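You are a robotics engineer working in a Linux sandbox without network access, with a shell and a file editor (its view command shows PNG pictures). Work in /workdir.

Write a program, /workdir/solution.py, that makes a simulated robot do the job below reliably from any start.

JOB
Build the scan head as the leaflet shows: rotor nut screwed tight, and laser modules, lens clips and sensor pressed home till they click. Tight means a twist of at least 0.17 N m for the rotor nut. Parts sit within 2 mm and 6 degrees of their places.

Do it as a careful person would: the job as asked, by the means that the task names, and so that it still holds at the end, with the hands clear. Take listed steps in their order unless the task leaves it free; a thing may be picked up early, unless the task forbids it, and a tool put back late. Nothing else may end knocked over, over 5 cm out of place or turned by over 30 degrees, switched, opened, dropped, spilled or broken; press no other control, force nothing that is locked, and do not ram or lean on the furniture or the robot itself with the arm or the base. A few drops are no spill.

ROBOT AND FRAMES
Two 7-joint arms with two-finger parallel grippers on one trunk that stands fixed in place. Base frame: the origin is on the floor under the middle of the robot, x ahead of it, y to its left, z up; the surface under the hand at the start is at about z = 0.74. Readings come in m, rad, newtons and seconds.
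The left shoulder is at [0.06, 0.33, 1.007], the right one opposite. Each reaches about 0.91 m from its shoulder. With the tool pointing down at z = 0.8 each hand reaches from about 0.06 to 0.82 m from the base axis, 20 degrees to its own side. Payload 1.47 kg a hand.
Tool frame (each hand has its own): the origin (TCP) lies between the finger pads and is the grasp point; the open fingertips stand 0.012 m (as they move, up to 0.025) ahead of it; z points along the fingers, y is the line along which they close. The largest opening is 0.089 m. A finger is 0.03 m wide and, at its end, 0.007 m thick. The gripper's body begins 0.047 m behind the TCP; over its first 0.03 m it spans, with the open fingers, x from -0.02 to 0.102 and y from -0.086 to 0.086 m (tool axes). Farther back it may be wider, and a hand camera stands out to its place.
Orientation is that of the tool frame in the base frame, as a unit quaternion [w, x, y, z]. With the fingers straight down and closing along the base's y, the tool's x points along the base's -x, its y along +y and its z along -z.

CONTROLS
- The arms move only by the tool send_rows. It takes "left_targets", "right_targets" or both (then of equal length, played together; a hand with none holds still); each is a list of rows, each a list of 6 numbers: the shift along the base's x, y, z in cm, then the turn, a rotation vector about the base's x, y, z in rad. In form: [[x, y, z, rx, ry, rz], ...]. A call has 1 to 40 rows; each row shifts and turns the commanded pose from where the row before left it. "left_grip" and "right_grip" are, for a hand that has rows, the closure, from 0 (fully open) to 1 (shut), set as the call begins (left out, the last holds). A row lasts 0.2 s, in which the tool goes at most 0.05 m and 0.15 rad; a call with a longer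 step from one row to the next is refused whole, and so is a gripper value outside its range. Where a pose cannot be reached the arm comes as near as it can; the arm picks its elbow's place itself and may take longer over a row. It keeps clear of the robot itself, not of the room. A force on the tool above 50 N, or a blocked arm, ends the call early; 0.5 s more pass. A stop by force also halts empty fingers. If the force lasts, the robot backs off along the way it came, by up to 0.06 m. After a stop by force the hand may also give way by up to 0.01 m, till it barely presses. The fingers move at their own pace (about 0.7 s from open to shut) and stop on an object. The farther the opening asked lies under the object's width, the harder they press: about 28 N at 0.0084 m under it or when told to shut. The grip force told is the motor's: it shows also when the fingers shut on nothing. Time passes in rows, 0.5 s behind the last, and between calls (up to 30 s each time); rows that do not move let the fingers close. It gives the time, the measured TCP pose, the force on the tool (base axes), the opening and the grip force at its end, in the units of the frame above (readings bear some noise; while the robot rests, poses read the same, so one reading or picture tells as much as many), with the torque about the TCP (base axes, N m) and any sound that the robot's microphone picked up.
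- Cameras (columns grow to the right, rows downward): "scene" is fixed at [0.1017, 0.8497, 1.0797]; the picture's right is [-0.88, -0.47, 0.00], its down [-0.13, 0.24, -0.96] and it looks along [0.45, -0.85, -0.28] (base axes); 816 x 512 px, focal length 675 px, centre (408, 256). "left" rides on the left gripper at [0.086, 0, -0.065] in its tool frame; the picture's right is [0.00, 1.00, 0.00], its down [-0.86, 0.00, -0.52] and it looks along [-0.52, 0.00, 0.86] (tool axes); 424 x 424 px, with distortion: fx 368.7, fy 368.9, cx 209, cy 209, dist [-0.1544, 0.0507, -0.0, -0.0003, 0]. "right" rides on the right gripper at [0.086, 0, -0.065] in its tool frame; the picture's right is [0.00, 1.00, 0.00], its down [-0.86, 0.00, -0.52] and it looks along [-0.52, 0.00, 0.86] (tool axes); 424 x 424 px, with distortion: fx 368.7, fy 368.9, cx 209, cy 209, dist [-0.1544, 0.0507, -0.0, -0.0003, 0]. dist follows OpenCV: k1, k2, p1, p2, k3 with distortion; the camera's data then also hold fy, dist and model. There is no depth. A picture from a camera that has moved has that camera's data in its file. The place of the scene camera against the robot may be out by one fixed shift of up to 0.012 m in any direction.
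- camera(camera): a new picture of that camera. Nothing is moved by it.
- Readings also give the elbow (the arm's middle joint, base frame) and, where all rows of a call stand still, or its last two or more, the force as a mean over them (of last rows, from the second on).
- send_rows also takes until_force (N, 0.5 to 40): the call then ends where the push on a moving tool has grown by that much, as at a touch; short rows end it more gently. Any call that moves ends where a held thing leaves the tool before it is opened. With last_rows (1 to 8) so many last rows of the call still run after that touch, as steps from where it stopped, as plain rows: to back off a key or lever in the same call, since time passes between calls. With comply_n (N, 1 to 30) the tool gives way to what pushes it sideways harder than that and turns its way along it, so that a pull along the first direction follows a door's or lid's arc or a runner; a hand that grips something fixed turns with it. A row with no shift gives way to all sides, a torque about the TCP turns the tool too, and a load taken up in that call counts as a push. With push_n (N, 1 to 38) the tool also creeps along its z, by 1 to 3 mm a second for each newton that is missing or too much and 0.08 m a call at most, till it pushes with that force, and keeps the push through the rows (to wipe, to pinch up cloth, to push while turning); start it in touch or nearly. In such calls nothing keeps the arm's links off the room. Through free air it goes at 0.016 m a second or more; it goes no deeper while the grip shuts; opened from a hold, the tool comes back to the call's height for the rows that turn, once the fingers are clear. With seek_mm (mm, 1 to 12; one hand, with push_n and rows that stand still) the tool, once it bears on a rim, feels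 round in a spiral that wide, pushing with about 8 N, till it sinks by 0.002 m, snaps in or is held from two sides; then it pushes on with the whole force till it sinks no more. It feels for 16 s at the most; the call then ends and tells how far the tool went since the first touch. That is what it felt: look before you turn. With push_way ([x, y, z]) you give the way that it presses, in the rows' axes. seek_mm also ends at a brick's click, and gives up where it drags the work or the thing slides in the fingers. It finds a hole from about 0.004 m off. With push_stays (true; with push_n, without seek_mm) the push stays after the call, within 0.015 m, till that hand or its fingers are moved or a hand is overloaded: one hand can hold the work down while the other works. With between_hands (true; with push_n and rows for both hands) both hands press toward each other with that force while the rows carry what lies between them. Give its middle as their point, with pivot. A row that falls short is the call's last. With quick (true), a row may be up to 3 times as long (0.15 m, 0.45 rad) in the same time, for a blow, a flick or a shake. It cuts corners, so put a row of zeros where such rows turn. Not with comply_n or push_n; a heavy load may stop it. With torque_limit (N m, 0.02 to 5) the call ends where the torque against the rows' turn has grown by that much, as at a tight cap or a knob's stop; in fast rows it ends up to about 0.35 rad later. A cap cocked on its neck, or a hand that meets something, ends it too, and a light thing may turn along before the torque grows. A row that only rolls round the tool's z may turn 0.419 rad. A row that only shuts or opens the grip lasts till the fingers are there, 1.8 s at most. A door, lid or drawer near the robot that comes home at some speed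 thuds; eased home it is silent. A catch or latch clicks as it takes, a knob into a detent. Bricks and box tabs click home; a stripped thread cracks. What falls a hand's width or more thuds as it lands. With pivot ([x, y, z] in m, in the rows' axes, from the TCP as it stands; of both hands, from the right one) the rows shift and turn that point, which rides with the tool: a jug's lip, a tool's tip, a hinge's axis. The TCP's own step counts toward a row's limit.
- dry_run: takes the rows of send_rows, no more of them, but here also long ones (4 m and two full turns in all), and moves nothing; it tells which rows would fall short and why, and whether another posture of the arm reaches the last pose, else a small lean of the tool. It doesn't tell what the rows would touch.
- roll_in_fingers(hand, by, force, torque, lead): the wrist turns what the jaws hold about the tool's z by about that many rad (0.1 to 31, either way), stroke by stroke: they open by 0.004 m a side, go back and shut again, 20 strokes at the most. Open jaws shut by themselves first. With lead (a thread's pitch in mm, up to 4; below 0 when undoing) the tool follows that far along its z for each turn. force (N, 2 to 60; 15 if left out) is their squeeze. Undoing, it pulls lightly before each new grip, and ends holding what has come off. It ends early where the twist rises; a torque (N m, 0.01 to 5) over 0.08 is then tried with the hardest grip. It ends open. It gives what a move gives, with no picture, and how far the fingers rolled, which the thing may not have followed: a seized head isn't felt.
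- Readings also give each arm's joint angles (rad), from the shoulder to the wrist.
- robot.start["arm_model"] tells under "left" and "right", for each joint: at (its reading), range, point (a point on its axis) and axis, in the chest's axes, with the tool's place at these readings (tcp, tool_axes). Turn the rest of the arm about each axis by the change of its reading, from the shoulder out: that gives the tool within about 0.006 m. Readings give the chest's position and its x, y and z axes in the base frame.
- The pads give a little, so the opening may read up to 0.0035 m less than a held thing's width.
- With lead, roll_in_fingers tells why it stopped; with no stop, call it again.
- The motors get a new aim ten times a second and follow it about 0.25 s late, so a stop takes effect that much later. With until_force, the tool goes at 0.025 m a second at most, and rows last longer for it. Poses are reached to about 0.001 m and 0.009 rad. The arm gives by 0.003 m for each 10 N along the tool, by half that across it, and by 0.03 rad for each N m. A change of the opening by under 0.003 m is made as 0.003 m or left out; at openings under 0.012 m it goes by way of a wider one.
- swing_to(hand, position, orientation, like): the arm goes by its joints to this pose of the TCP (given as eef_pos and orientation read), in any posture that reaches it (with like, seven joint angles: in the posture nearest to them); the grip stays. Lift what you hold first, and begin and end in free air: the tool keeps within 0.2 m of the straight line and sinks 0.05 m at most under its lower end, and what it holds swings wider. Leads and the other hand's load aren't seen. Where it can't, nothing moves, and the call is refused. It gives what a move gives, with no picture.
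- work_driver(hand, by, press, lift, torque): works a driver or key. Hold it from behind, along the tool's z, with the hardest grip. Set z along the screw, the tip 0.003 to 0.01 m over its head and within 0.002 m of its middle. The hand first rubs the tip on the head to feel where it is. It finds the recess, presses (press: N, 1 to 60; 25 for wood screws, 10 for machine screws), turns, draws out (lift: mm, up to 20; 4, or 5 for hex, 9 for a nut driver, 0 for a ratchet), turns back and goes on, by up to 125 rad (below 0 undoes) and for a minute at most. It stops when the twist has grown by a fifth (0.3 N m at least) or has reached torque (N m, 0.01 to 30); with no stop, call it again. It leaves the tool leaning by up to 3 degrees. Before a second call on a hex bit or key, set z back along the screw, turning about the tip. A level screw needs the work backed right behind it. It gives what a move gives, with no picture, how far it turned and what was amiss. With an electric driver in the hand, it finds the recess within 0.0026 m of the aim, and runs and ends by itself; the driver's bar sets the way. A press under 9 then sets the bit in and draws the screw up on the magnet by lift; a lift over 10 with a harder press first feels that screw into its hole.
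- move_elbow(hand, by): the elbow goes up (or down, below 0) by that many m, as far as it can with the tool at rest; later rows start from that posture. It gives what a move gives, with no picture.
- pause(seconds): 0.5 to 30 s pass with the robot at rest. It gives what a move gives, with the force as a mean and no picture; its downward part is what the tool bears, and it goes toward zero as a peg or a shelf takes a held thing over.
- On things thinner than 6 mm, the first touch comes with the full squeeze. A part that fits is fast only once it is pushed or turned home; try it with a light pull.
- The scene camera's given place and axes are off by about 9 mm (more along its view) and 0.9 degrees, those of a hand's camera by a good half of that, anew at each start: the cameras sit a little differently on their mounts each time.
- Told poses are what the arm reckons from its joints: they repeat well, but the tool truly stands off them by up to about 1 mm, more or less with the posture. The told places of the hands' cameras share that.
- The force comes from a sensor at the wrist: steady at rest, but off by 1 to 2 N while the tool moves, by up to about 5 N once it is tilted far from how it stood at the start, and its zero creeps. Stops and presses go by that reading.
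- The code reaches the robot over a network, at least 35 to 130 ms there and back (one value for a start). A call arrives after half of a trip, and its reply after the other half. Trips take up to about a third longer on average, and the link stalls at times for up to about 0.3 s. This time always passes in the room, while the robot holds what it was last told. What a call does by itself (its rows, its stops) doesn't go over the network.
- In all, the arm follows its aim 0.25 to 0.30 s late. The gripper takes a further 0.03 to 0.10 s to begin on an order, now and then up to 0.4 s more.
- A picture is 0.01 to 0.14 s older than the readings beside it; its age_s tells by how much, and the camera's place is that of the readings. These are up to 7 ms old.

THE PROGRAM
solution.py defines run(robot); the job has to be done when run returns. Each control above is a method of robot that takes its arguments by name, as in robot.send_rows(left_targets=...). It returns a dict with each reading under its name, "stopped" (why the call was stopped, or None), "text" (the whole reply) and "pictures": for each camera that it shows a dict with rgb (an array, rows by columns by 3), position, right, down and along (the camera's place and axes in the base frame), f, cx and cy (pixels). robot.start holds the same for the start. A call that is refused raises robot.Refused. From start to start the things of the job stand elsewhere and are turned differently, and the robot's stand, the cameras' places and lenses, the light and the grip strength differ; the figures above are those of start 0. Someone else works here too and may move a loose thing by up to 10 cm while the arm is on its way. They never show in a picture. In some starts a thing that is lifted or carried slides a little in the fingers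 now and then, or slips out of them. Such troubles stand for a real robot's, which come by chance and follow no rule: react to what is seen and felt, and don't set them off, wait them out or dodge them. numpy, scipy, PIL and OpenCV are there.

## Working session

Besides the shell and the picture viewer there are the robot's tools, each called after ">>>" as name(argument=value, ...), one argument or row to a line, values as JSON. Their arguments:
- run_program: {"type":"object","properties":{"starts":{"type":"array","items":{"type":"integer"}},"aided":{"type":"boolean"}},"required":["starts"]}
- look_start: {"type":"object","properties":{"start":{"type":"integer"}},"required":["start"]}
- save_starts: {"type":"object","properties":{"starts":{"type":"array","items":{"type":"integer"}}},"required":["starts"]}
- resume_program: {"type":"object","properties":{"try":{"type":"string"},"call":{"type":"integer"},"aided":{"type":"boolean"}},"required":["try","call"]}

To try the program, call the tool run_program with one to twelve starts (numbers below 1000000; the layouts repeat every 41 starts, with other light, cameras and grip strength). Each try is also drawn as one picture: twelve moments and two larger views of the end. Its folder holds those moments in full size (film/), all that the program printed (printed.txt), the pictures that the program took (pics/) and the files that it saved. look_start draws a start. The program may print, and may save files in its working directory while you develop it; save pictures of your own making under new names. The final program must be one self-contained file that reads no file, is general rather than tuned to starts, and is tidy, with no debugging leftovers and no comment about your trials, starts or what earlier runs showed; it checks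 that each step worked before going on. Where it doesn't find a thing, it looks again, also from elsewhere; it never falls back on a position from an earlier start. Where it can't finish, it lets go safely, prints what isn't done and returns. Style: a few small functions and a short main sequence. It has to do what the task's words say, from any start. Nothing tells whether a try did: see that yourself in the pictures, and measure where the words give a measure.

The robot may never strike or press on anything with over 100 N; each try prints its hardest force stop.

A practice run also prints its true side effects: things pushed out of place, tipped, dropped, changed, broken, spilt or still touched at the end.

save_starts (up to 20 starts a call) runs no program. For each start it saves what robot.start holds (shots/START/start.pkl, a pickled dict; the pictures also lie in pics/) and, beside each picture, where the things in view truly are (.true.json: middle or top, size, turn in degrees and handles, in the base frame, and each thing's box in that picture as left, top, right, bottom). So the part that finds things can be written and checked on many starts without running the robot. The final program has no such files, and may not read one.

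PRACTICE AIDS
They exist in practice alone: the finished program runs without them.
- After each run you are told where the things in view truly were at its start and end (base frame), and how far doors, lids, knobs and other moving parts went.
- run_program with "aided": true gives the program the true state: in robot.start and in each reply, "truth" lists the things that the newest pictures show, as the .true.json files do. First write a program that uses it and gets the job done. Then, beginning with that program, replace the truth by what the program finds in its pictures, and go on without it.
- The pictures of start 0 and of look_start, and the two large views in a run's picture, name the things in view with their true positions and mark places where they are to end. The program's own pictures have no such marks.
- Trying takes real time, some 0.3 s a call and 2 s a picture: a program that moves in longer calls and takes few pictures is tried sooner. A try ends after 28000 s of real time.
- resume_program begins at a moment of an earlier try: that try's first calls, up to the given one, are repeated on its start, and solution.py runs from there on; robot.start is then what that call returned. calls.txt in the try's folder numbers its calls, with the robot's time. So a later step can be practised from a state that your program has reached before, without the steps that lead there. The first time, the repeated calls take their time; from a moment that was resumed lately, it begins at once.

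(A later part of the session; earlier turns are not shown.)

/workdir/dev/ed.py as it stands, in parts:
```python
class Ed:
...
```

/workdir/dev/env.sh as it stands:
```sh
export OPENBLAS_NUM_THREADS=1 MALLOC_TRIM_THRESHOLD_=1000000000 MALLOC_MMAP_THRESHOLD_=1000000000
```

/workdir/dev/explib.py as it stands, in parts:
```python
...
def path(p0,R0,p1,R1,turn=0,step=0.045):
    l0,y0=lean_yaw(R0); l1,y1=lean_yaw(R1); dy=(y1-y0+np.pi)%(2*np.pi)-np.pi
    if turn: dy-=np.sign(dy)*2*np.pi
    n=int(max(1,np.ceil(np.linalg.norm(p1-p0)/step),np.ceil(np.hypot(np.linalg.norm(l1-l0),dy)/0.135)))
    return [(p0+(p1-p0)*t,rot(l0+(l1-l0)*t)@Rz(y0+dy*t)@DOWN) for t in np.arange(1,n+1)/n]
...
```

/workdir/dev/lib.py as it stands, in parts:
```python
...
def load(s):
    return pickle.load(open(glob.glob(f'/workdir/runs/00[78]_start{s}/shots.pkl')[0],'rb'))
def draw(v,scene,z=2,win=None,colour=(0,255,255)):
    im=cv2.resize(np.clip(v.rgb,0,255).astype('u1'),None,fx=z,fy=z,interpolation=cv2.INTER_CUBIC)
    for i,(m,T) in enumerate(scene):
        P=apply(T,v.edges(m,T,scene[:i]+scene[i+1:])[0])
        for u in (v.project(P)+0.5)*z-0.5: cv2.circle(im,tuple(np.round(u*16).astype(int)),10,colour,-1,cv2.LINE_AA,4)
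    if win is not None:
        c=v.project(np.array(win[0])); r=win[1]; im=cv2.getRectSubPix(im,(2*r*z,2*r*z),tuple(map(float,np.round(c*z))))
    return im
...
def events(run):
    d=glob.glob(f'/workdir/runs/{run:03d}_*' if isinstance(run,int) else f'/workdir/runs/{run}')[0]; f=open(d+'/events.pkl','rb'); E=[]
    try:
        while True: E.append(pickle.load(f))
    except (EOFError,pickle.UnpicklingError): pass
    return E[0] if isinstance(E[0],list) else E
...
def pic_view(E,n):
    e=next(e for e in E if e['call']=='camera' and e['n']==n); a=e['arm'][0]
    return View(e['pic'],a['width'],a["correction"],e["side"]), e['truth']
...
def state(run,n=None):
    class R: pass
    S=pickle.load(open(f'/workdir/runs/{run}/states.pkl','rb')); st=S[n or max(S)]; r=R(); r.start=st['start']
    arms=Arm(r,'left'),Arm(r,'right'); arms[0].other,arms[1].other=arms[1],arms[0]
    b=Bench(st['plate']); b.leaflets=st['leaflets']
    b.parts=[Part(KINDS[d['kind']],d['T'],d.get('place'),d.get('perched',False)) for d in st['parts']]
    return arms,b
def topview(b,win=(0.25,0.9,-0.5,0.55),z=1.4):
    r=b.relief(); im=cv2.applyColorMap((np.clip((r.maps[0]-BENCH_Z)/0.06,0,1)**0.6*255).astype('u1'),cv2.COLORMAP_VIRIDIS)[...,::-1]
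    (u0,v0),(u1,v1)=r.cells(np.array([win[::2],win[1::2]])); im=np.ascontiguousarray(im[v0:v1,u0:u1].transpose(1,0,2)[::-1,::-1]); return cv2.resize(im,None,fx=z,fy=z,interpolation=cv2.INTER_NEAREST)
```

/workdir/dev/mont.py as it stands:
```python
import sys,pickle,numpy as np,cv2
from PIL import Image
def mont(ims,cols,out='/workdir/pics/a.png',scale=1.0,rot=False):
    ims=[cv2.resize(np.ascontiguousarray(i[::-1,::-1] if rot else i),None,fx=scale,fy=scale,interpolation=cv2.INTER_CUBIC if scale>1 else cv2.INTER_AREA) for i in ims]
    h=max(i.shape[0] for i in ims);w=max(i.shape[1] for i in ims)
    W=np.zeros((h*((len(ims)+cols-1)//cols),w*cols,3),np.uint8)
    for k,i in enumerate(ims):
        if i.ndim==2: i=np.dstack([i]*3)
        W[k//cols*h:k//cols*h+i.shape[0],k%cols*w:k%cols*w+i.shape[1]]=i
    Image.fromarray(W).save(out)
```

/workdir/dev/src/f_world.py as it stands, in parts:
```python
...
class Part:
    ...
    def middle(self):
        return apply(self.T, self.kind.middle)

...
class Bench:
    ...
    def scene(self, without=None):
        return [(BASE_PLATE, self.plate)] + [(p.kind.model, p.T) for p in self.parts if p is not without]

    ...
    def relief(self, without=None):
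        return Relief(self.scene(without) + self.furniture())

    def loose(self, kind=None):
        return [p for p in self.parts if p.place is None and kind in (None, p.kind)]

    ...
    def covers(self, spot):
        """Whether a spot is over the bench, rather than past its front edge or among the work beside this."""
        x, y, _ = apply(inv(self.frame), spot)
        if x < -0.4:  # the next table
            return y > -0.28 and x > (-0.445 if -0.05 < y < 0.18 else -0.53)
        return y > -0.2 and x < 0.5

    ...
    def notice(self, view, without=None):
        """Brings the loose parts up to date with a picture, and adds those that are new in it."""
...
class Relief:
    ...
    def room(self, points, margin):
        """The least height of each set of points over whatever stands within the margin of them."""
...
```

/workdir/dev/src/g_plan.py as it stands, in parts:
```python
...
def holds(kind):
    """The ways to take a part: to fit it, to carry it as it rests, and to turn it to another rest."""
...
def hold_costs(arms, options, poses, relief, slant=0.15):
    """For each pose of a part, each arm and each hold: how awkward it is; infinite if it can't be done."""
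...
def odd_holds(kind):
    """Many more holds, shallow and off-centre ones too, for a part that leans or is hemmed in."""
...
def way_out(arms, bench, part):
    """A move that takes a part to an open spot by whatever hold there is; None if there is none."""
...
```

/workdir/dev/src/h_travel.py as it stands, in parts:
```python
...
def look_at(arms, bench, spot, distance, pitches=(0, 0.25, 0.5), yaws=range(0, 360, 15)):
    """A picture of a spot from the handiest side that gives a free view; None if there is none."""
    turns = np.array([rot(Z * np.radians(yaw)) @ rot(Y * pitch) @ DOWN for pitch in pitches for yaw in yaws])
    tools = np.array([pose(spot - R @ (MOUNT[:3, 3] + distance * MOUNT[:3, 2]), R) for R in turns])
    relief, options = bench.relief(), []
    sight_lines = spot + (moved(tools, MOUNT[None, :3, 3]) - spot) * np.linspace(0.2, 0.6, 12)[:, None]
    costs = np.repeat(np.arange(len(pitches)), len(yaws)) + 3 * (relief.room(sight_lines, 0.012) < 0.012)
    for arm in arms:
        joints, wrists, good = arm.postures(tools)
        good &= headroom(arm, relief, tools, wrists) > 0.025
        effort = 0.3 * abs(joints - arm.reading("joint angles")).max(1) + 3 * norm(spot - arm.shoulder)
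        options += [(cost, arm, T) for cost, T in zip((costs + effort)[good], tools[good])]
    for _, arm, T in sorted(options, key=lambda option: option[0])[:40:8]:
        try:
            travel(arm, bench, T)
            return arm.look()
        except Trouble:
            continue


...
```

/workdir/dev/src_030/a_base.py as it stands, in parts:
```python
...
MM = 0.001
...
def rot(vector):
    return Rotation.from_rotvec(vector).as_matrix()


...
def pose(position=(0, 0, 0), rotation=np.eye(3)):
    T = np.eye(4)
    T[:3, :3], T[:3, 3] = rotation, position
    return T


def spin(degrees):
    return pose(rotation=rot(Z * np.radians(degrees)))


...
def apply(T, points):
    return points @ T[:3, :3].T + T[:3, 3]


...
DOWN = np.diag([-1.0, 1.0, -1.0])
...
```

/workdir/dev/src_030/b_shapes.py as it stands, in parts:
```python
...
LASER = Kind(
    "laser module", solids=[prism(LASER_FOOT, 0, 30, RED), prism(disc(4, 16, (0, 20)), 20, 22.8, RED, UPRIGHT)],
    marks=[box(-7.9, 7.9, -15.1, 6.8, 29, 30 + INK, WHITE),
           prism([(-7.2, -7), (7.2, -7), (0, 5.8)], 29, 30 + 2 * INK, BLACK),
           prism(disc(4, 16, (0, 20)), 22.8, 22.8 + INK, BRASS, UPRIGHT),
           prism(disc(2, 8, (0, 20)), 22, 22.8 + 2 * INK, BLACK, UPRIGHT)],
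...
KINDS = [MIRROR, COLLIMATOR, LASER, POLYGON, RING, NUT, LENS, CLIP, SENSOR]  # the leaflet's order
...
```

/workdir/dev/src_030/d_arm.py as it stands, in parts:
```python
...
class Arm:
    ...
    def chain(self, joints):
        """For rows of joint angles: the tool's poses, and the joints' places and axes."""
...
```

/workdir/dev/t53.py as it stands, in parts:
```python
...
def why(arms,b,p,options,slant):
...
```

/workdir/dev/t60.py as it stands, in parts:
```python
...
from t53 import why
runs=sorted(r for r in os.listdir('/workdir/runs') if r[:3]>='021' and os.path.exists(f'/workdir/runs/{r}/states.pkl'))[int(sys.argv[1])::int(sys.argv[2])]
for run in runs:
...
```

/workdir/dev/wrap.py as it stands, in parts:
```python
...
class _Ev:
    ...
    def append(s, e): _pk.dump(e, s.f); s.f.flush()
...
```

>>> run_program(
  starts=[102,101,68,69,70,71,72,73],
  aided=true,
)

```text
start 102: the program ran to its end; ended at 2193 s after 862 calls; force stops 0; side effects: none; picture: runs/031_start102/film.png
truly, at the start (base frame, m): collimator lens middle [0.762, 0.351, 0.756], turned 119.0 degrees; beam mirror middle [0.788, 0.19, 0.757], turned -82.0 degrees; collimator lens middle [0.741, 0.312, 0.756], turned -13.0 degrees; beam mirror middle [0.645, 0.203, 0.757], turned -44.0 degrees; collimator lens middle [0.517, 0.235, 0.756], turned -37.0 degrees; beam mirror middle [0.744, 0.084, 0.757], turned -47.0 degrees; collimator lens middle [0.739, 0.184, 0.756], turned 125.0 degrees; beam mirror middle [0.755, -0.07, 0.757], turned -66.0 degrees; polygon mirror middle [0.608, -0.256, 0.746], turned 116.0 degrees; clamp ring middle [0.496, -0.266, 0.744], turned -13.0 degrees; long scan lens middle [0.8, -0.311, 0.753], turned -88.0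 degrees; laser module middle [0.447, 0.227, 0.75], turned 155.0 degrees; laser module middle [0.45, 0.138, 0.75], turned -59.0 degrees; laser module middle [0.564, 0.232, 0.75], turned 95.0 degrees; laser module middle [0.622, 0.259, 0.75], turned -173.0 degrees; rotor nut middle [0.599, -0.328, 0.748], turned 163.0 degrees
truly, at the end (base frame, m): collimator lens middle [0.59, -0.035, 0.77], turned 90.0 degrees; beam mirror middle [0.645, 0.015, 0.771], turned -45.0 degrees; collimator lens middle [0.59, 0.015, 0.77], turned 90.0 degrees; beam mirror middle [0.645, 0.115, 0.771], turned -45.0 degrees; collimator lens middle [0.59, 0.065, 0.77], turned 90.0 degrees; beam mirror middle [0.645, 0.065, 0.771], turned -45.0 degrees; collimator lens middle [0.59, 0.115, 0.77], turned -90.0 degrees; beam mirror middle [0.645, -0.035, 0.771], turned -46.0 degrees; polygon mirror middle [0.662, -0.125, 0.774], turned -135.0 degrees; clamp ring middle [0.662, -0.125, 0.784], turned 96.0 degrees; long scan lens middle [0.578, -0.12, 0.767], turned -90.0 degrees; laser module middle [0.532, 0.015, 0.769], turned -90.0 degrees; laser module middle [0.532, 0.115, 0.769], turned -90.0 degrees; laser module middle [0.532, 0.065, 0.769], turned -90.0 degrees; laser module middle [0.532, -0.035, 0.769], turned -90.0 degrees; rotor nut middle [0.662, -0.125, 0.796], turned -101.0 degrees
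seated [4, 4, 4, 1, 1, 1, 1, 2, 1] real 2514

start 101: the program ran to its end; ended at 2233 s after 844 calls; force stops 0; side effects: none; picture: runs/031_start101/film.png
truly, at the start (base frame, m): collimator lens middle [0.361, 0.082, 0.756], turned 21.0 degrees; beam mirror middle [0.383, 0.317, 0.757], turned 15.0 degrees; collimator lens middle [0.724, -0.013, 0.756], turned -109.0 degrees; beam mirror middle [0.457, 0.232, 0.757], turned 86.0 degrees; collimator lens middle [0.406, 0.238, 0.756], turned -170.0 degrees; beam mirror middle [0.539, 0.282, 0.757], turned 113.0 degrees; collimator lens middle [0.504, 0.225, 0.756], turned -87.0 degrees; beam mirror middle [0.475, 0.306, 0.757], turned -66.0 degrees; polygon mirror middle [0.521, -0.301, 0.746], turned -64.0 degrees; clamp ring middle [0.672, -0.219, 0.744], turned -46.0 degrees; long scan lens middle [0.62, -0.334, 0.753], turned 53.0 degrees; laser module middle [0.32, 0.193, 0.75], turned -94.0 degrees; laser module middle [0.699, 0.156, 0.75], turned -147.0 degrees; laser module middle [0.692, 0.254, 0.75], turned 125.0 degrees; laser module middle [0.595, 0.27, 0.75], turned -23.0 degrees; rotor nut middle [0.702, -0.169, 0.748], turned 142.0 degrees
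truly, at the end (base frame, m): collimator lens middle [0.489, 0.065, 0.77], turned -90.0 degrees; beam mirror middle [0.544, -0.035, 0.771], turned -45.0 degrees; collimator lens middle [0.489, -0.035, 0.77], turned 91.0 degrees; beam mirror middle [0.545, 0.114, 0.771], turned -45.0 degrees; collimator lens middle [0.489, 0.015, 0.77], turned 90.0 degrees; beam mirror middle [0.544, 0.065, 0.771], turned -46.0 degrees; collimator lens middle [0.49, 0.115, 0.77], turned 90.0 degrees; beam mirror middle [0.544, 0.014, 0.771], turned -45.0 degrees; polygon mirror middle [0.56, -0.126, 0.774], turned 179.0 degrees; clamp ring middle [0.561, -0.125, 0.784], turned 73.0 degrees; long scan lens middle [0.477, -0.12, 0.767], turned -90.0 degrees; laser module middle [0.431, 0.066, 0.77], turned -91.0 degrees; laser module middle [0.431, 0.115, 0.769], turned -91.0 degrees; laser module middle [0.431, 0.015, 0.769], turned -91.0 degrees; laser module middle [0.431, -0.035, 0.769], turned -90.0 degrees; rotor nut middle [0.561, -0.126, 0.796], turned -111.0 degrees
seated [4, 4, 4, 1, 1, 1, 1, 2, 1] real 2597

start 68: the program ran to its end; ended at 1602 s after 683 calls; force stops 0; side effects: none; picture: runs/031_start68/film.png
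truly, at the start (base frame, m): collimator lens middle [0.499, 0.24, 0.756], turned 147.0 degrees; beam mirror middle [0.662, 0.237, 0.757], turned -16.0 degrees; collimator lens middle [0.34, -0.053, 0.756], turned -2.0 degrees; beam mirror middle [0.533, 0.181, 0.757], turned 161.0 degrees; collimator lens middle [0.664, 0.103, 0.756], turned -40.0 degrees; beam mirror middle [0.607, 0.252, 0.757], turned 113.0 degrees; collimator lens middle [0.388, 0.29, 0.756], turned 104.0 degrees; beam mirror middle [0.358, -0.014, 0.757], turned 156.0 degrees; polygon mirror middle [0.351, -0.389, 0.746], turned -78.0 degrees; clamp ring middle [0.34, -0.173, 0.744], turned 172.0 degrees; long scan lens middle [0.613, -0.27, 0.753], turned 10.0 degrees; laser module middle [0.355, 0.362, 0.75], turned -14.0 degrees; laser module middle [0.371, 0.221, 0.75], turned 88.0 degrees; laser module middle [0.606, 0.2, 0.75], turned 5.0 degrees; laser module middle [0.444, 0.313, 0.75], turned -133.0 degrees; rotor nut middle [0.644, -0.347, 0.748], turned 112.0 degrees
truly, at the end (base frame, m): collimator lens middle [0.49, 0.065, 0.77], turned -90.0 degrees; beam mirror middle [0.545, 0.015, 0.771], turned -45.0 degrees; collimator lens middle [0.49, -0.035, 0.77], turned 90.0 degrees; beam mirror middle [0.545, 0.115, 0.771], turned -45.0 degrees; collimator lens middle [0.49, 0.115, 0.77], turned 90.0 degrees; beam mirror middle [0.545, 0.065, 0.771], turned -45.0 degrees; collimator lens middle [0.49, 0.015, 0.77], turned -90.0 degrees; beam mirror middle [0.544, -0.035, 0.771], turned -45.0 degrees; polygon mirror middle [0.562, -0.125, 0.774], turned 180.0 degrees; clamp ring middle [0.561, -0.125, 0.784], turned -85.0 degrees; long scan lens middle [0.478, -0.12, 0.767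], turned -90.0 degrees; laser module middle [0.431, -0.035, 0.769], turned -90.0 degrees; laser module middle [0.432, 0.065, 0.769], turned -90.0 degrees; laser module middle [0.432, 0.115, 0.769], turned -91.0 degrees; laser module middle [0.431, 0.015, 0.769], turned -91.0 degrees; rotor nut middle [0.562, -0.125, 0.796], turned -149.0 degrees
seated [4, 4, 4, 1, 1, 1, 1, 2, 1] real 1798

start 69: the program ran to its end; ended at 1988 s after 811 calls; force stops 0; side effects: none; picture: runs/031_start69/film.png
truly, at the start (base frame, m): collimator lens middle [0.345, -0.061, 0.756], turned -65.0 degrees; beam mirror middle [0.513, 0.222, 0.757], turned 173.0 degrees; collimator lens middle [0.678, -0.032, 0.756], turned -144.0 degrees; beam mirror middle [0.587, 0.125, 0.757], turned 165.0 degrees; collimator lens middle [0.602, 0.179, 0.756], turned -87.0 degrees; beam mirror middle [0.684, 0.221, 0.757], turned -96.0 degrees; collimator lens middle [0.333, -0.01, 0.756], turned 180.0 degrees; beam mirror middle [0.684, 0.055, 0.757], turned 149.0 degrees; polygon mirror middle [0.385, -0.343, 0.746], turned -25.0 degrees; clamp ring middle [0.462, -0.362, 0.744], turned -16.0 degrees; long scan lens middle [0.386, -0.449, 0.753], turned 58.0 degrees; laser module middle [0.492, 0.155, 0.75], turned -65.0 degrees; laser module middle [0.746, 0.226, 0.75], turned -154.0 degrees; laser module middle [0.35, 0.146, 0.75], turned -125.0 degrees; laser module middle [0.398, 0.28, 0.75], turned -61.0 degrees; rotor nut middle [0.656, -0.13, 0.748], turned -77.0 degrees
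truly, at the end (base frame, m): collimator lens middle [0.49, -0.035, 0.77], turned 91.0 degrees; beam mirror middle [0.544, -0.035, 0.771], turned -45.0 degrees; collimator lens middle [0.489, -0.085, 0.77], turned 90.0 degrees; beam mirror middle [0.545, 0.064, 0.771], turned -45.0 degrees; collimator lens middle [0.49, 0.065, 0.77], turned 90.0 degrees; beam mirror middle [0.544, -0.085, 0.771], turned -45.0 degrees; collimator lens middle [0.49, 0.015, 0.77], turned -89.0 degrees; beam mirror middle [0.545, 0.015, 0.771], turned -45.0 degrees; polygon mirror middle [0.561, -0.176, 0.774], turned -136.0 degrees; clamp ring middle [0.561, -0.176, 0.784], turned 107.0 degrees; long scan lens middle [0.477, -0.17, 0.767], turned -90.0 degrees; laser module middle [0.431, 0.065, 0.769], turned -90.0 degrees; laser module middle [0.431, -0.085, 0.769], turned -90.0 degrees; laser module middle [0.431, 0.015, 0.769], turned -90.0 degrees; laser module middle [0.431, -0.035, 0.769], turned -90.0 degrees; rotor nut middle [0.561, -0.175, 0.796], turned 25.0 degrees
seated [4, 4, 4, 1, 1, 1, 1, 2, 1] real 2286

start 70: the program ran to its end; ended at 1609 s after 664 calls; force stops 0; side effects: none; picture: runs/031_start70/film.png
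truly, at the start (base frame, m): collimator lens middle [0.428, 0.155, 0.756], turned 94.0 degrees; beam mirror middle [0.622, 0.142, 0.757], turned -150.0 degrees; collimator lens middle [0.355, 0.25, 0.756], turned 171.0 degrees; beam mirror middle [0.651, -0.179, 0.757], turned 93.0 degrees; collimator lens middle [0.643, 0.07, 0.756], turned 156.0 degrees; beam mirror middle [0.584, 0.26, 0.757], turned -16.0 degrees; collimator lens middle [0.484, 0.271, 0.756], turned 127.0 degrees; beam mirror middle [0.65, 0.214, 0.757], turned -145.0 degrees; polygon mirror middle [0.338, -0.139, 0.746], turned 60.0 degrees; clamp ring middle [0.685, -0.273, 0.744], turned -159.0 degrees; long scan lens middle [0.381, -0.474, 0.753], turned 79.0 degrees; laser module middle [0.348, 0.132, 0.75], turned -143.0 degrees; laser module middle [0.356, -0.057, 0.75], turned 167.0 degrees; laser module middle [0.48, 0.188, 0.75], turned 68.0 degrees; laser module middle [0.763, 0.212, 0.75], turned -11.0 degrees; rotor nut middle [0.436, -0.326, 0.748], turned 114.0 degrees
truly, at the end (base frame, m): collimator lens middle [0.49, 0.015, 0.77], turned -90.0 degrees; beam mirror middle [0.545, 0.065, 0.771], turned -45.0 degrees; collimator lens middle [0.489, -0.085, 0.77], turned -90.0 degrees; beam mirror middle [0.545, -0.086, 0.771], turned -45.0 degrees; collimator lens middle [0.49, 0.065, 0.77], turned -90.0 degrees; beam mirror middle [0.544, -0.035, 0.771], turned -45.0 degrees; collimator lens middle [0.49, -0.035, 0.77], turned -90.0 degrees; beam mirror middle [0.544, 0.015, 0.771], turned -45.0 degrees; polygon mirror middle [0.561, -0.175, 0.774], turned -45.0 degrees; clamp ring middle [0.562, -0.175, 0.784], turned -149.0 degrees; long scan lens middle [0.478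, -0.17, 0.767], turned -90.0 degrees; laser module middle [0.431, 0.015, 0.769], turned -90.0 degrees; laser module middle [0.432, 0.065, 0.769], turned -90.0 degrees; laser module middle [0.431, -0.035, 0.769], turned -90.0 degrees; laser module middle [0.431, -0.085, 0.769], turned -91.0 degrees; rotor nut middle [0.561, -0.175, 0.796], turned -148.0 degrees
seated [4, 4, 4, 1, 1, 1, 1, 2, 1] real 1775

start 71: the program ran to its end; ended at 1597 s after 677 calls; force stops 0; side effects: none; picture: runs/031_start71/film.png
truly, at the start (base frame, m): collimator lens middle [0.637, 0.302, 0.756], turned 112.0 degrees; beam mirror middle [0.578, 0.327, 0.757], turned -142.0 degrees; collimator lens middle [0.512, 0.244, 0.756], turned 129.0 degrees; beam mirror middle [0.646, 0.123, 0.757], turned -88.0 degrees; collimator lens middle [0.596, 0.273, 0.756], turned 90.0 degrees; beam mirror middle [0.581, 0.232, 0.757], turned -12.0 degrees; collimator lens middle [0.369, 0.181, 0.756], turned 83.0 degrees; beam mirror middle [0.324, 0.095, 0.757], turned 152.0 degrees; polygon mirror middle [0.661, -0.038, 0.746], turned 84.0 degrees; clamp ring middle [0.776, -0.224, 0.744], turned 164.0 degrees; long scan lens middle [0.419, -0.284, 0.753], turned -84.0 degrees; laser module middle [0.434, 0.321, 0.75], turned 121.0 degrees; laser module middle [0.435, 0.213, 0.75], turned -15.0 degrees; laser module middle [0.361, 0.323, 0.75], turned 11.0 degrees; laser module middle [0.636, 0.197, 0.75], turned 112.0 degrees; rotor nut middle [0.724, -0.232, 0.748], turned -160.0 degrees
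truly, at the end (base frame, m): collimator lens middle [0.489, -0.035, 0.77], turned -90.0 degrees; beam mirror middle [0.545, -0.035, 0.771], turned -45.0 degrees; collimator lens middle [0.49, 0.065, 0.77], turned -90.0 degrees; beam mirror middle [0.545, 0.115, 0.771], turned -45.0 degrees; collimator lens middle [0.49, 0.015, 0.77], turned -90.0 degrees; beam mirror middle [0.545, 0.015, 0.771], turned -45.0 degrees; collimator lens middle [0.49, 0.115, 0.77], turned -90.0 degrees; beam mirror middle [0.544, 0.065, 0.771], turned -45.0 degrees; polygon mirror middle [0.562, -0.125, 0.774], turned -45.0 degrees; clamp ring middle [0.561, -0.125, 0.784], turned -51.0 degrees; long scan lens middle [0.477, -0.12, 0.767], turned 90.0 degrees; laser module middle [0.431, 0.015, 0.769], turned -90.0 degrees; laser module middle [0.432, 0.115, 0.769], turned -90.0 degrees; laser module middle [0.431, -0.035, 0.769], turned -90.0 degrees; laser module middle [0.431, 0.065, 0.769], turned -91.0 degrees; rotor nut middle [0.562, -0.125, 0.796], turned -49.0 degrees
seated [4, 4, 4, 1, 1, 1, 1, 2, 1] real 1788

start 72: the program ran to its end; ended at 1167 s after 487 calls; force stops 0; side effects: none; picture: runs/031_start72/film.png
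truly, at the start (base frame, m): collimator lens middle [0.597, 0.385, 0.756], turned -162.0 degrees; beam mirror middle [0.559, 0.373, 0.757], turned 100.0 degrees; collimator lens middle [0.444, 0.232, 0.756], turned 99.0 degrees; beam mirror middle [0.758, 0.074, 0.757], turned -93.0 degrees; collimator lens middle [0.405, 0.123, 0.756], turned -157.0 degrees; beam mirror middle [0.407, 0.187, 0.757], turned 69.0 degrees; collimator lens middle [0.724, 0.19, 0.756], turned -101.0 degrees; beam mirror middle [0.716, 0.061, 0.757], turned -9.0 degrees; polygon mirror middle [0.382, -0.031, 0.746], turned -9.0 degrees; clamp ring middle [0.701, -0.031, 0.744], turned 25.0 degrees; long scan lens middle [0.619, -0.267, 0.753], turned 44.0 degrees; laser module middle [0.427, 0.32, 0.75], turned -113.0 degrees; laser module middle [0.587, 0.276, 0.75], turned 123.0 degrees; laser module middle [0.646, 0.253, 0.75], turned 98.0 degrees; laser module middle [0.836, 0.353, 0.75], turned -37.0 degrees; rotor nut middle [0.523, -0.208, 0.748], turned 69.0 degrees
truly, at the end (base frame, m): collimator lens middle [0.54, 0.015, 0.77], turned 90.0 degrees; beam mirror middle [0.595, 0.115, 0.771], turned -45.0 degrees; collimator lens middle [0.54, 0.165, 0.77], turned -90.0 degrees; beam mirror middle [0.595, 0.015, 0.771], turned -45.0 degrees; collimator lens middle [0.54, 0.115, 0.77], turned 90.0 degrees; beam mirror middle [0.595, 0.165, 0.771], turned -45.0 degrees; collimator lens middle [0.54, 0.065, 0.77], turned 90.0 degrees; beam mirror middle [0.595, 0.065, 0.771], turned -45.0 degrees; polygon mirror middle [0.382, -0.031, 0.746], turned -9.0 degrees; clamp ring middle [0.701, -0.031, 0.744], turned 25.0 degrees; long scan lens middle [0.619, -0.267, 0.753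], turned 44.0 degrees; laser module middle [0.482, 0.065, 0.769], turned -90.0 degrees; laser module middle [0.481, 0.165, 0.769], turned -90.0 degrees; laser module middle [0.481, 0.115, 0.769], turned -91.0 degrees; laser module middle [0.924, 0.387, 0.75], turned -18.0 degrees; rotor nut middle [0.523, -0.208, 0.748], turned 69.0 degrees
Stopped: a laser module could not be put in. Not put in: laser module, polygon mirror, clamp ring, rotor nut, long scan lens, lens clip, lens clip, sensor
seated [4, 4, 3, 0, 0, 0, 0, 0, 0] real 1880

start 73: the program ran to its end; ended at 1765 s after 738 calls; force stops 0; side effects: none; picture: runs/031_start73/film.png
truly, at the start (base frame, m): collimator lens middle [0.349, 0.04, 0.756], turned 18.0 degrees; beam mirror middle [0.342, 0.29, 0.757], turned 6.0 degrees; collimator lens middle [0.62, 0.184, 0.756], turned -105.0 degrees; beam mirror middle [0.322, 0.159, 0.757], turned 152.0 degrees; collimator lens middle [0.436, 0.232, 0.756], turned 1.0 degrees; beam mirror middle [0.621, 0.235, 0.757], turned 147.0 degrees; collimator lens middle [0.768, 0.287, 0.756], turned 151.0 degrees; beam mirror middle [0.645, 0.047, 0.757], turned -139.0 degrees; polygon mirror middle [0.67, -0.038, 0.746], turned -162.0 degrees; clamp ring middle [0.701, -0.204, 0.744], turned -59.0 degrees; long scan lens middle [0.572, -0.261, 0.753], turned -107.0 degrees; laser module middle [0.414, 0.316, 0.75], turned -160.0 degrees; laser module middle [0.498, 0.282, 0.75], turned 85.0 degrees; laser module middle [0.676, 0.24, 0.75], turned 82.0 degrees; laser module middle [0.411, 0.185, 0.75], turned 108.0 degrees; rotor nut middle [0.608, -0.344, 0.748], turned -152.0 degrees
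truly, at the end (base frame, m): collimator lens middle [0.49, 0.015, 0.77], turned -90.0 degrees; beam mirror middle [0.545, -0.035, 0.771], turned -45.0 degrees; collimator lens middle [0.49, 0.115, 0.77], turned 90.0 degrees; beam mirror middle [0.544, 0.015, 0.771], turned -45.0 degrees; collimator lens middle [0.49, 0.065, 0.77], turned -90.0 degrees; beam mirror middle [0.545, 0.115, 0.771], turned -45.0 degrees; collimator lens middle [0.49, -0.035, 0.77], turned -90.0 degrees; beam mirror middle [0.545, 0.065, 0.771], turned -45.0 degrees; polygon mirror middle [0.562, -0.125, 0.774], turned -137.0 degrees; clamp ring middle [0.562, -0.125, 0.784], turned 41.0 degrees; long scan lens middle [0.478, -0.119, 0.767], turned 90.0 degrees; laser module middle [0.431, -0.035, 0.769], turned -91.0 degrees; laser module middle [0.432, 0.065, 0.769], turned -90.0 degrees; laser module middle [0.431, 0.015, 0.769], turned -90.0 degrees; laser module middle [0.431, 0.115, 0.769], turned -90.0 degrees; rotor nut middle [0.562, -0.125, 0.796], turned -60.0 degrees
seated [4, 4, 4, 1, 1, 1, 1, 2, 1] real 1944
```

```bash
cd /workdir/runs; grep -c "" 031_*/log.txt; for s in 101 102 68 69 70 71 73; do echo == $s; grep "TROUBLE\|LOSE\|HUNT\|REFUSED\|NOTRIGHT" 031_start$s/log.txt | cut -c1-150 | sed 's/^ *//' | uniq -c; done; echo; grep -n "laser\|TROUBLE\|LOSE\|HUNT\|step" 031_start72/log.txt | sed -n '45,100p' | cut -c1-200
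```

```text
031_start101/log.txt:723
031_start102/log.txt:775
031_start68/log.txt:613
031_start69/log.txt:708
031_start70/log.txt:588
031_start71/log.txt:612
031_start72/log.txt:470
031_start73/log.txt:649
== 101
      1 #146 swing_to REFUSED it found no way there; nothing moved {'hand': 'right', 'position': [0.701, -0.047, 0.829], 'like': [0.423, 0.825, 0.0, 1.279,
      1 #148 swing_to REFUSED it found no way there; nothing moved {'hand': 'right', 'position': [0.702, -0.047, 0.87], 'like': [0.423, 0.779, 0.0, 1.238, 
      1 #150 swing_to REFUSED it found no way there; nothing moved {'hand': 'right', 'position': [0.704, -0.047, 0.932], 'like': [0.423, 0.746, 0.0, 1.117,
      1 TROUBLE set_down there is no free way
      1 TROUBLE put_in a move was stopped: stopped (left hand): the held thing left the tool; the commanded pose is now the measured one
      1 LOSE laser module [425.29 218.18 805.32]
      1 HUNT laser module 0.09 (array([411.16, 231.2 , 755.  ]), array([0., 0., 1.]), False) (array([ 0.16, -0.8 ,  0.  ]), 0)
      1 TROUBLE set_down a move was stopped: stopped (right hand): the held thing left the tool; the commanded pose is now the measured one
      1 LOSE laser module [458.14 223.5  814.65]
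      1 HUNT laser module 0.09 None None
      1 HUNT laser module 0.1 None None
      1 TROUBLE set_down a move was stopped: stopped (left hand): the held thing left the tool; the commanded pose is now the measured one
      1 LOSE laser module [435.09 255.3  806.46]
      1 HUNT laser module 0.09 (array([450.76, 169.77, 753.52]), array([-0.13, -0.01, -0.99]), True) (array([-1.24, -1.23, -1.48]), 180)
      1 LOSE laser module [450.76 169.77 753.52]
      1 HUNT laser module 0.025 (array([452.31, 169.8 , 755.  ]), array([ 0.,  0., -1.]), False) (array([ 0.31, -1.2 ,  0.  ]), 180)
      1 TROUBLE pick a lens clip doesn't lie as it seemed to
      1 LOSE lens clip [347.99 -82.03 746.85]
      1 HUNT lens clip 0.025 None None
== 102
      1 TROUBLE put_in a move was stopped: stopped (left hand): the held thing left the tool; the commanded pose is now the measured one
      1 LOSE collimator lens [736.28 237.68 825.61]
      1 HUNT collimator lens 0.09 (array([739.85, 250.01, 756.  ]), array([0., 0., 1.]), False) (array([-0.15,  0.01,  0.  ]), 0)
      1 TROUBLE set_down a move was stopped: stopped in row 3 (left hand): the held thing left the tool; the commanded pose is now the measured one
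      1 LOSE laser module [564.43 230.84 860.63]
      1 HUNT laser module 0.09 (array([572.23, 255.36, 750.  ]), array([1., 0., 0.]), False) (array([0.23, 0.36, 0.  ]), 90)
      1 TROUBLE set_down something is in the way on the bench
      1 TROUBLE set_down a move was stopped: stopped (left hand): the held thing left the tool; the commanded pose is now the measured one
      1 LOSE laser module [555.43 228.81 811.22]
      1 HUNT laser module 0.09 (array([572.27, 186.82, 755.  ]), array([ 0.,  0., -1.]), False) (array([0.27, 0.82, 0.  ]), 180)
      1 TROUBLE put_in a move was stopped: stopped in row 3 (right hand): the held thing left the tool; the commanded pose is now the measured one
      1 LOSE polygon mirror [ 606.73 -255.1   836.81]
      1 HUNT polygon mirror 0.09 (array([ 581.73, -283.46,  746.  ]), array([0., 0., 1.]), False) (array([-0.27,  0.54,  0.  ]), 180)
== 68
== 69
      1 TROUBLE put_in a move was stopped: stopped (left hand): the held thing left the tool; the commanded pose is now the measured one
      1 LOSE collimator lens [372.32 -50.25 806.2 ]
      1 HUNT collimator lens 0.09 (array([374.46, -50.25, 756.  ]), array([0., 0., 1.]), False) (array([ 0.46, -0.25,  0.  ]), 0)
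      1 TROUBLE set_down a move was stopped: stopped in row 3 (left hand): the held thing left the tool; the commanded pose is now the measured one
      1 LOSE laser module [433.59 174.66 851.34]
      1 HUNT laser module 0.09 (array([481.55, 143.31, 750.  ]), array([-1.,  0.,  0.]), False) (array([ 0.55, -0.69,  0.  ]), 90)
      1 TROUBLE pick a polygon mirror doesn't lie as it seemed to
      1 LOSE polygon mirror [ 386.57 -343.58  746.38]
      1 HUNT polygon mirror 0.025 None None
== 70
== 71
== 73
      1 TROUBLE pick a polygon mirror doesn't lie as it seemed to
      1 LOSE polygon mirror [669.62 -37.8  746.15]
      1 HUNT polygon mirror 0.025 None None

280:  > inspect ['laser module'] n=316 real=899 cpu=208
281:  > next_step ['laser module'] n=319 real=907 cpu=211
282:   step ('left', 'lean', 25, 65, 'w', 0.02, 'place', None, 0.01, 'at [632.99 294.53 760.91] up [ 0.  1. -0.] to [725.52 205.41 740.  ]')
283:  > pick ['left', 'laser module'] n=319 real=919 cpu=215
294:  > inspect ['laser module'] n=334 real=934 cpu=216
295:  > next_step ['laser module'] n=338 real=949 cpu=220
296:   step ('left', 'lean', 0, 0, 'w', 0.02, 'place', 1, 0.04, 'at [724.95 207.16 754.95] up [-0. -0.  1.] to [479.94 115.36 753.69]')
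297:  > pick ['left', 'laser module'] n=338 real=949 cpu=220
306:   SLIDE laser module tool frame [-0.21  0.1   0.15] tilt 0
312:  > inspect ['laser module'] n=353 real=968 cpu=221
313:  > next_step ['laser module'] n=355 real=977 cpu=225
314:   step ('left', 'lean', 25, 65, 'w', 0.03, 'place', None, 0.11, 'at [427.33 319.87 749.8 ] up [ 1. -0.  0.] to [477.79 264.11 760.  ]')
315:  > pick ['left', 'laser module'] n=355 real=991 cpu=229
327:  > inspect ['laser module'] n=369 real=1007 cpu=230
328:  > next_step ['laser module'] n=373 real=1012 cpu=231
329:   step ('left', 'lean', 0, 0, 'w', 0.03, 'place', None, 0.02, 'at [486.47 251.87 760.79] up [0. 1. 0.] to [572.72 289.18 760.  ]')
330:  > pick ['left', 'laser module'] n=373 real=1020 cpu=234
340:  > inspect ['laser module'] n=384 real=1029 cpu=234
341:  > next_step ['laser module'] n=386 real=1043 cpu=238
342:   step ('left', 'lean', 25, 65, 'w', 0.02, 'place', None, 0.01, 'at [587.35 288.13 760.98] up [-0.  1.  0.] to [498.8  261.95 740.  ]')
343:  > pick ['left', 'laser module'] n=386 real=1051 cpu=241
354:  > inspect ['laser module'] n=398 real=1064 cpu=241
355:  > next_step ['laser module'] n=402 real=1087 cpu=248
356:   step ('left', 'lean', 0, 0, 'w', 0.02, 'place', 2, 0.04, 'at [499.44 263.19 755.17] up [0. 0. 1.] to [479.83  65.36 753.64]')
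357:  > pick ['left', 'laser module'] n=402 real=1088 cpu=248
366:   SLIDE laser module tool frame [-0.06 -0.55 -0.51] tilt 0
372:  > inspect ['laser module'] n=415 real=1103 cpu=249
374:  > next_step ['laser module'] n=419 real=1140 cpu=259
375:   step ('left', 'lean', 25, 25, 'w', 0.03, 'place', None, 0.12, 'at [835.98 353.61 749.57] up [ 1.  0. -0.] to [658.4  364.27 750.  ]')
376:  > pick ['left', 'laser module'] n=419 real=1153 cpu=263
380:   TROUBLE pick a laser module doesn't lie as it seemed to
381:  > inspect ['laser module'] n=423 real=1159 cpu=263
382:   LOSE laser module [835.98 353.61 749.57]
383:   > hunt ['laser module'] n=423 real=1159 cpu=263
385:    HUNT laser module 0.025 None None
386:  > search ['laser module'] n=426 real=1163 cpu=264
387:  > inspect ['laser module'] n=428 real=1189 cpu=273
388:   LOSE laser module [923.41 387.09 750.  ]
389:  > search ['laser module'] n=428 real=1191 cpu=274
390:  > inspect ['laser module'] n=430 real=1211 cpu=282
391:   LOSE laser module [923.5  388.12 750.04]
392:  > search ['laser module'] n=430 real=1212 cpu=283
393:  > inspect ['laser module'] n=432 real=1237 cpu=293
394:   LOSE laser module [923.45 388.03 750.03]
395:  > search ['laser module'] n=432 real=1238 cpu=293
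396:  > inspect ['laser module'] n=434 real=1258 cpu=303
397:   LOSE laser module [923.47 388.01 750.03]
398:  > search ['laser module'] n=434 real=1259 cpu=303
399:  > inspect ['laser module'] n=436 real=1284 cpu=313
400:   LOSE laser module [923.45 388.07 750.01]
401:  > search ['laser module'] n=436 real=1285 cpu=314
402:  > inspect ['laser module'] n=438 real=1305 cpu=322
403:   LOSE laser module [923.45 388.02 750.03]
404:  > search ['laser module'] n=438 real=1307 cpu=323
405:  > inspect ['laser module'] n=440 real=1330 cpu=332
406:   LOSE laser module [923.41 387.98 750.01]
```

```bash
cd /workdir/dev; . ./env.sh; cat > t65.py <<'EOF'
from lib import *
from t53 import why
E=events('031_start72'); arms,b=state('031_start72'); arm=arms[0]
print('shoulder',arm.shoulder*1e3, 'pivots',(arm.pivots*1e3).round(), 'end',arm.end[:3,3]*1e3, 'limits',arm.limits)
J=np.zeros((200,7)); J[:,3]=np.linspace(0,1,200); _,P,_=arm.chain(J); d=norm(P[:,5]-arm.shoulder,axis=1); print('max stretch',d.max(),J[d.argmax(),3], d[::20]); print('wrist-tcp',norm(arm.end[:3,3]-arm.pivots[5]), apply(inv(arm.end),arm.pivots[5])*1e3)
p=b.loose(LASER)[0]
v,tr=pic_view(E,[e['n'] for e in E if e['call']=='camera' and e['n']>=428][0]); b.parts.remove(p); b.notice(v); p=b.loose(LASER)[0]; print(p.middle,p.T[:3,:3], apply(inv(b.plate),p.middle))
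print(why(arms,b,p,holds(LASER),.15),why(arms,b,p,odd_holds(LASER),.7))
for f in (next_step,way_out):
    s=f(arms,b,p); print(s and ((p.T@s.hold.G)[:3,1:3].T.ravel(),s.hold.width,s.hold.gap,s.hold.cost,s.goal[:3,3]))
mont([draw(v,b.scene(),1),topview(b,(0.3,1.05,-0.2,0.6),0.9)],2)
EOF
python t65.py
```

```text
shoulder [  59.97  330.12 1006.9 ] pivots [[  60.  330. 1007.]
 [  60.  330. 1007.]
 [   9.  458. 1266.]
 [  60.  451. 1279.]
 [ 392.  347. 1234.]
 [ 392.  347. 1234.]
 [ 462.  317. 1137.]] end [462.07 317.08 987.1 ] limits [[-3.05  3.05]
 [-2.02  2.06]
 [-3.05  3.05]
 [-0.05  3.16]
 [-3.05  3.05]
 [-1.66  3.11]
 [-3.05  3.05]]
max stretch 0.6486880325547673 0.4020100502512563 [0.64 0.64 0.65 0.65 0.65 0.65 0.65 0.64 0.64 0.63]
wrist-tcp 0.2582116010755025 [  70.09   29.49 -246.76]
[0.92 0.39 0.75] [[-0.    0.96  0.27]
 [-0.   -0.27  0.96]
 [ 1.   -0.    0.  ]] [-0.36  0.37 -0.  ]
{'hand': 15, 'far/far': 7, 'fingers': 6} {'hand': 237, 'fingers': 199, 'far/far': 166, 'OK/far': 17}
None
(array([-0.27, -0.96, -0.  ,  0.84, -0.23, -0.5 ]), np.float64(0.03), 0.003, 0.0, array([0.56, 0.27, 0.75]))
```

View /workdir/pics/a.png

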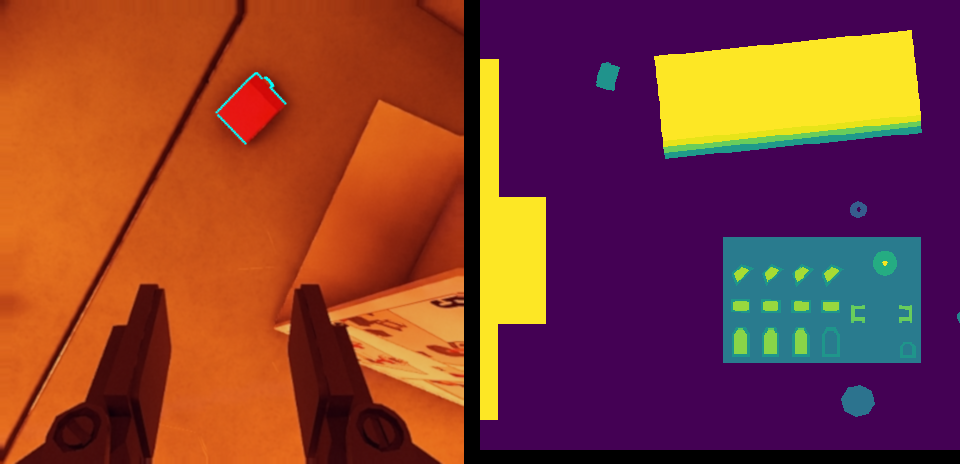

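```bash
cd /workdir/dev; . ./env.sh; cat > /tmp/e.py <<'EOF'
from ed import Ed
t=Ed('src/h_travel.py')
t.rep('''    turns = np.array([rot(Z * np.radians(yaw)) @ rot(Y * pitch) @ DOWN for pitch in pitches for yaw in yaws])
''','''    ranks, pitches = np.r_[:len(pitches), 5, 6], (*pitches, -0.2, -0.45)  # a far spot is seen only at a slant
    turns = np.array([rot(Z * np.radians(yaw)) @ rot(Y * pitch) @ DOWN for pitch in pitches for yaw in yaws])
''')
t.rep('np.repeat(np.arange(len(pitches)), len(yaws))','np.repeat(ranks, len(yaws))')
EOF
PYTHONPATH=. python /tmp/e.py; cat > t66.py <<'EOF'
# parts moved by 10 cm: is there a view and a hold?
from lib import *
import lib, collections
from t53 import why
rng=np.random.default_rng(int(sys.argv[1])); seen={}
for r in sorted(os.listdir('/workdir/runs')):
    if r[:3]>='023' and os.path.exists(f'/workdir/runs/{r}/states.pkl') and os.path.getsize(f'/workdir/runs/{r}/states.pkl')>1000: seen[int(r.split('start')[1].split('_')[0])%41]=r
runs=list(seen.values())[int(sys.argv[1])::2]; cnt=collections.Counter(); bad=[]
for run in runs:
    S=pickle.load(open(f'/workdir/runs/{run}/states.pkl','rb')); arms,b=state(run,min(S)); all_parts=list(b.parts)
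    for p in all_parts:
        old=p.T; b.parts=[p]+[q for q in all_parts if KINDS.index(q.kind)>KINDS.index(p.kind)]; r=b.relief(p)
        for rep in range(3):
            a=rng.uniform(0,2*np.pi); m=apply(old,p.kind.middle)
            p.T=pose(m+rng.uniform(.06,.1)*np.array([np.cos(a),np.sin(a),0]))@spin(rng.uniform(-25,25))@pose(-m)@old
            x,y,_=apply(inv(b.plate),p.middle)
            if y<-0.18 or r.room(apply(p.T,p.kind.outline)[None],9*MM)[0]<-1e-4: cnt['overlap']+=1; continue
            if not b.covers(p.middle): cnt['uncovered']+=1; print(run,p.kind.name,p.middle[:2],(round(x,2),round(y,2)),'not covered'); continue
            if np.isfinite(hold_costs(arms,holds(p.kind),p.T[None],r)).any(): cnt['hold']+=1; continue
            s=way_out(arms,b,p); cnt['odd' if s else 'none']+=1
            if not s:
                print(run,p.kind.name,p.middle[:2],(round(x,2),round(y,2)),'reach',round(min(norm(p.middle-a.shoulder) for a in arms),3),why(arms,b,p,odd_holds(p.kind),.7),flush=True)
                bad.append((run,all_parts.index(p),p.T))
        p.T=old
print(len(runs),cnt); pickle.dump(bad,open(f'cache/moved{sys.argv[1]}.pkl','wb'))
EOF
for i in 0 1; do python t66.py $i > /tmp/t66_$i.txt 2>&1 & done; wait; cat /tmp/t66_*.txt | sed 's/np.float64//g'
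```

```text
026_start37 polygon mirror [ 0.81 -0.33] ((0.31), (0.31)) reach 0.796 {'hand': 454, 'fingers': 986}
19 Counter({'overlap': 585, 'hold': 485, 'odd': 12, 'none': 1})
030_start65 laser module [0.95 0.31] ((-0.33), (0.35)) reach 0.927 {'hand': 124, 'fingers': 201, 'far/far': 294}
030_start65 laser module [0.96 0.31] ((-0.33), (0.35)) reach 0.932 {'hand': 77, 'fingers': 201, 'far/far': 341}
030_start65 laser module [0.97 0.17] ((-0.19), (0.37)) reach 0.96 {'hand': 210, 'fingers': 201, 'far/far': 208}
031_start71 clamp ring [ 0.79 -0.15] ((0.13), (0.29)) reach 0.796 {'hand': 28, 'fingers': 1796}
18 Counter({'overlap': 553, 'hold': 449, 'odd': 23, 'none': 4})
```

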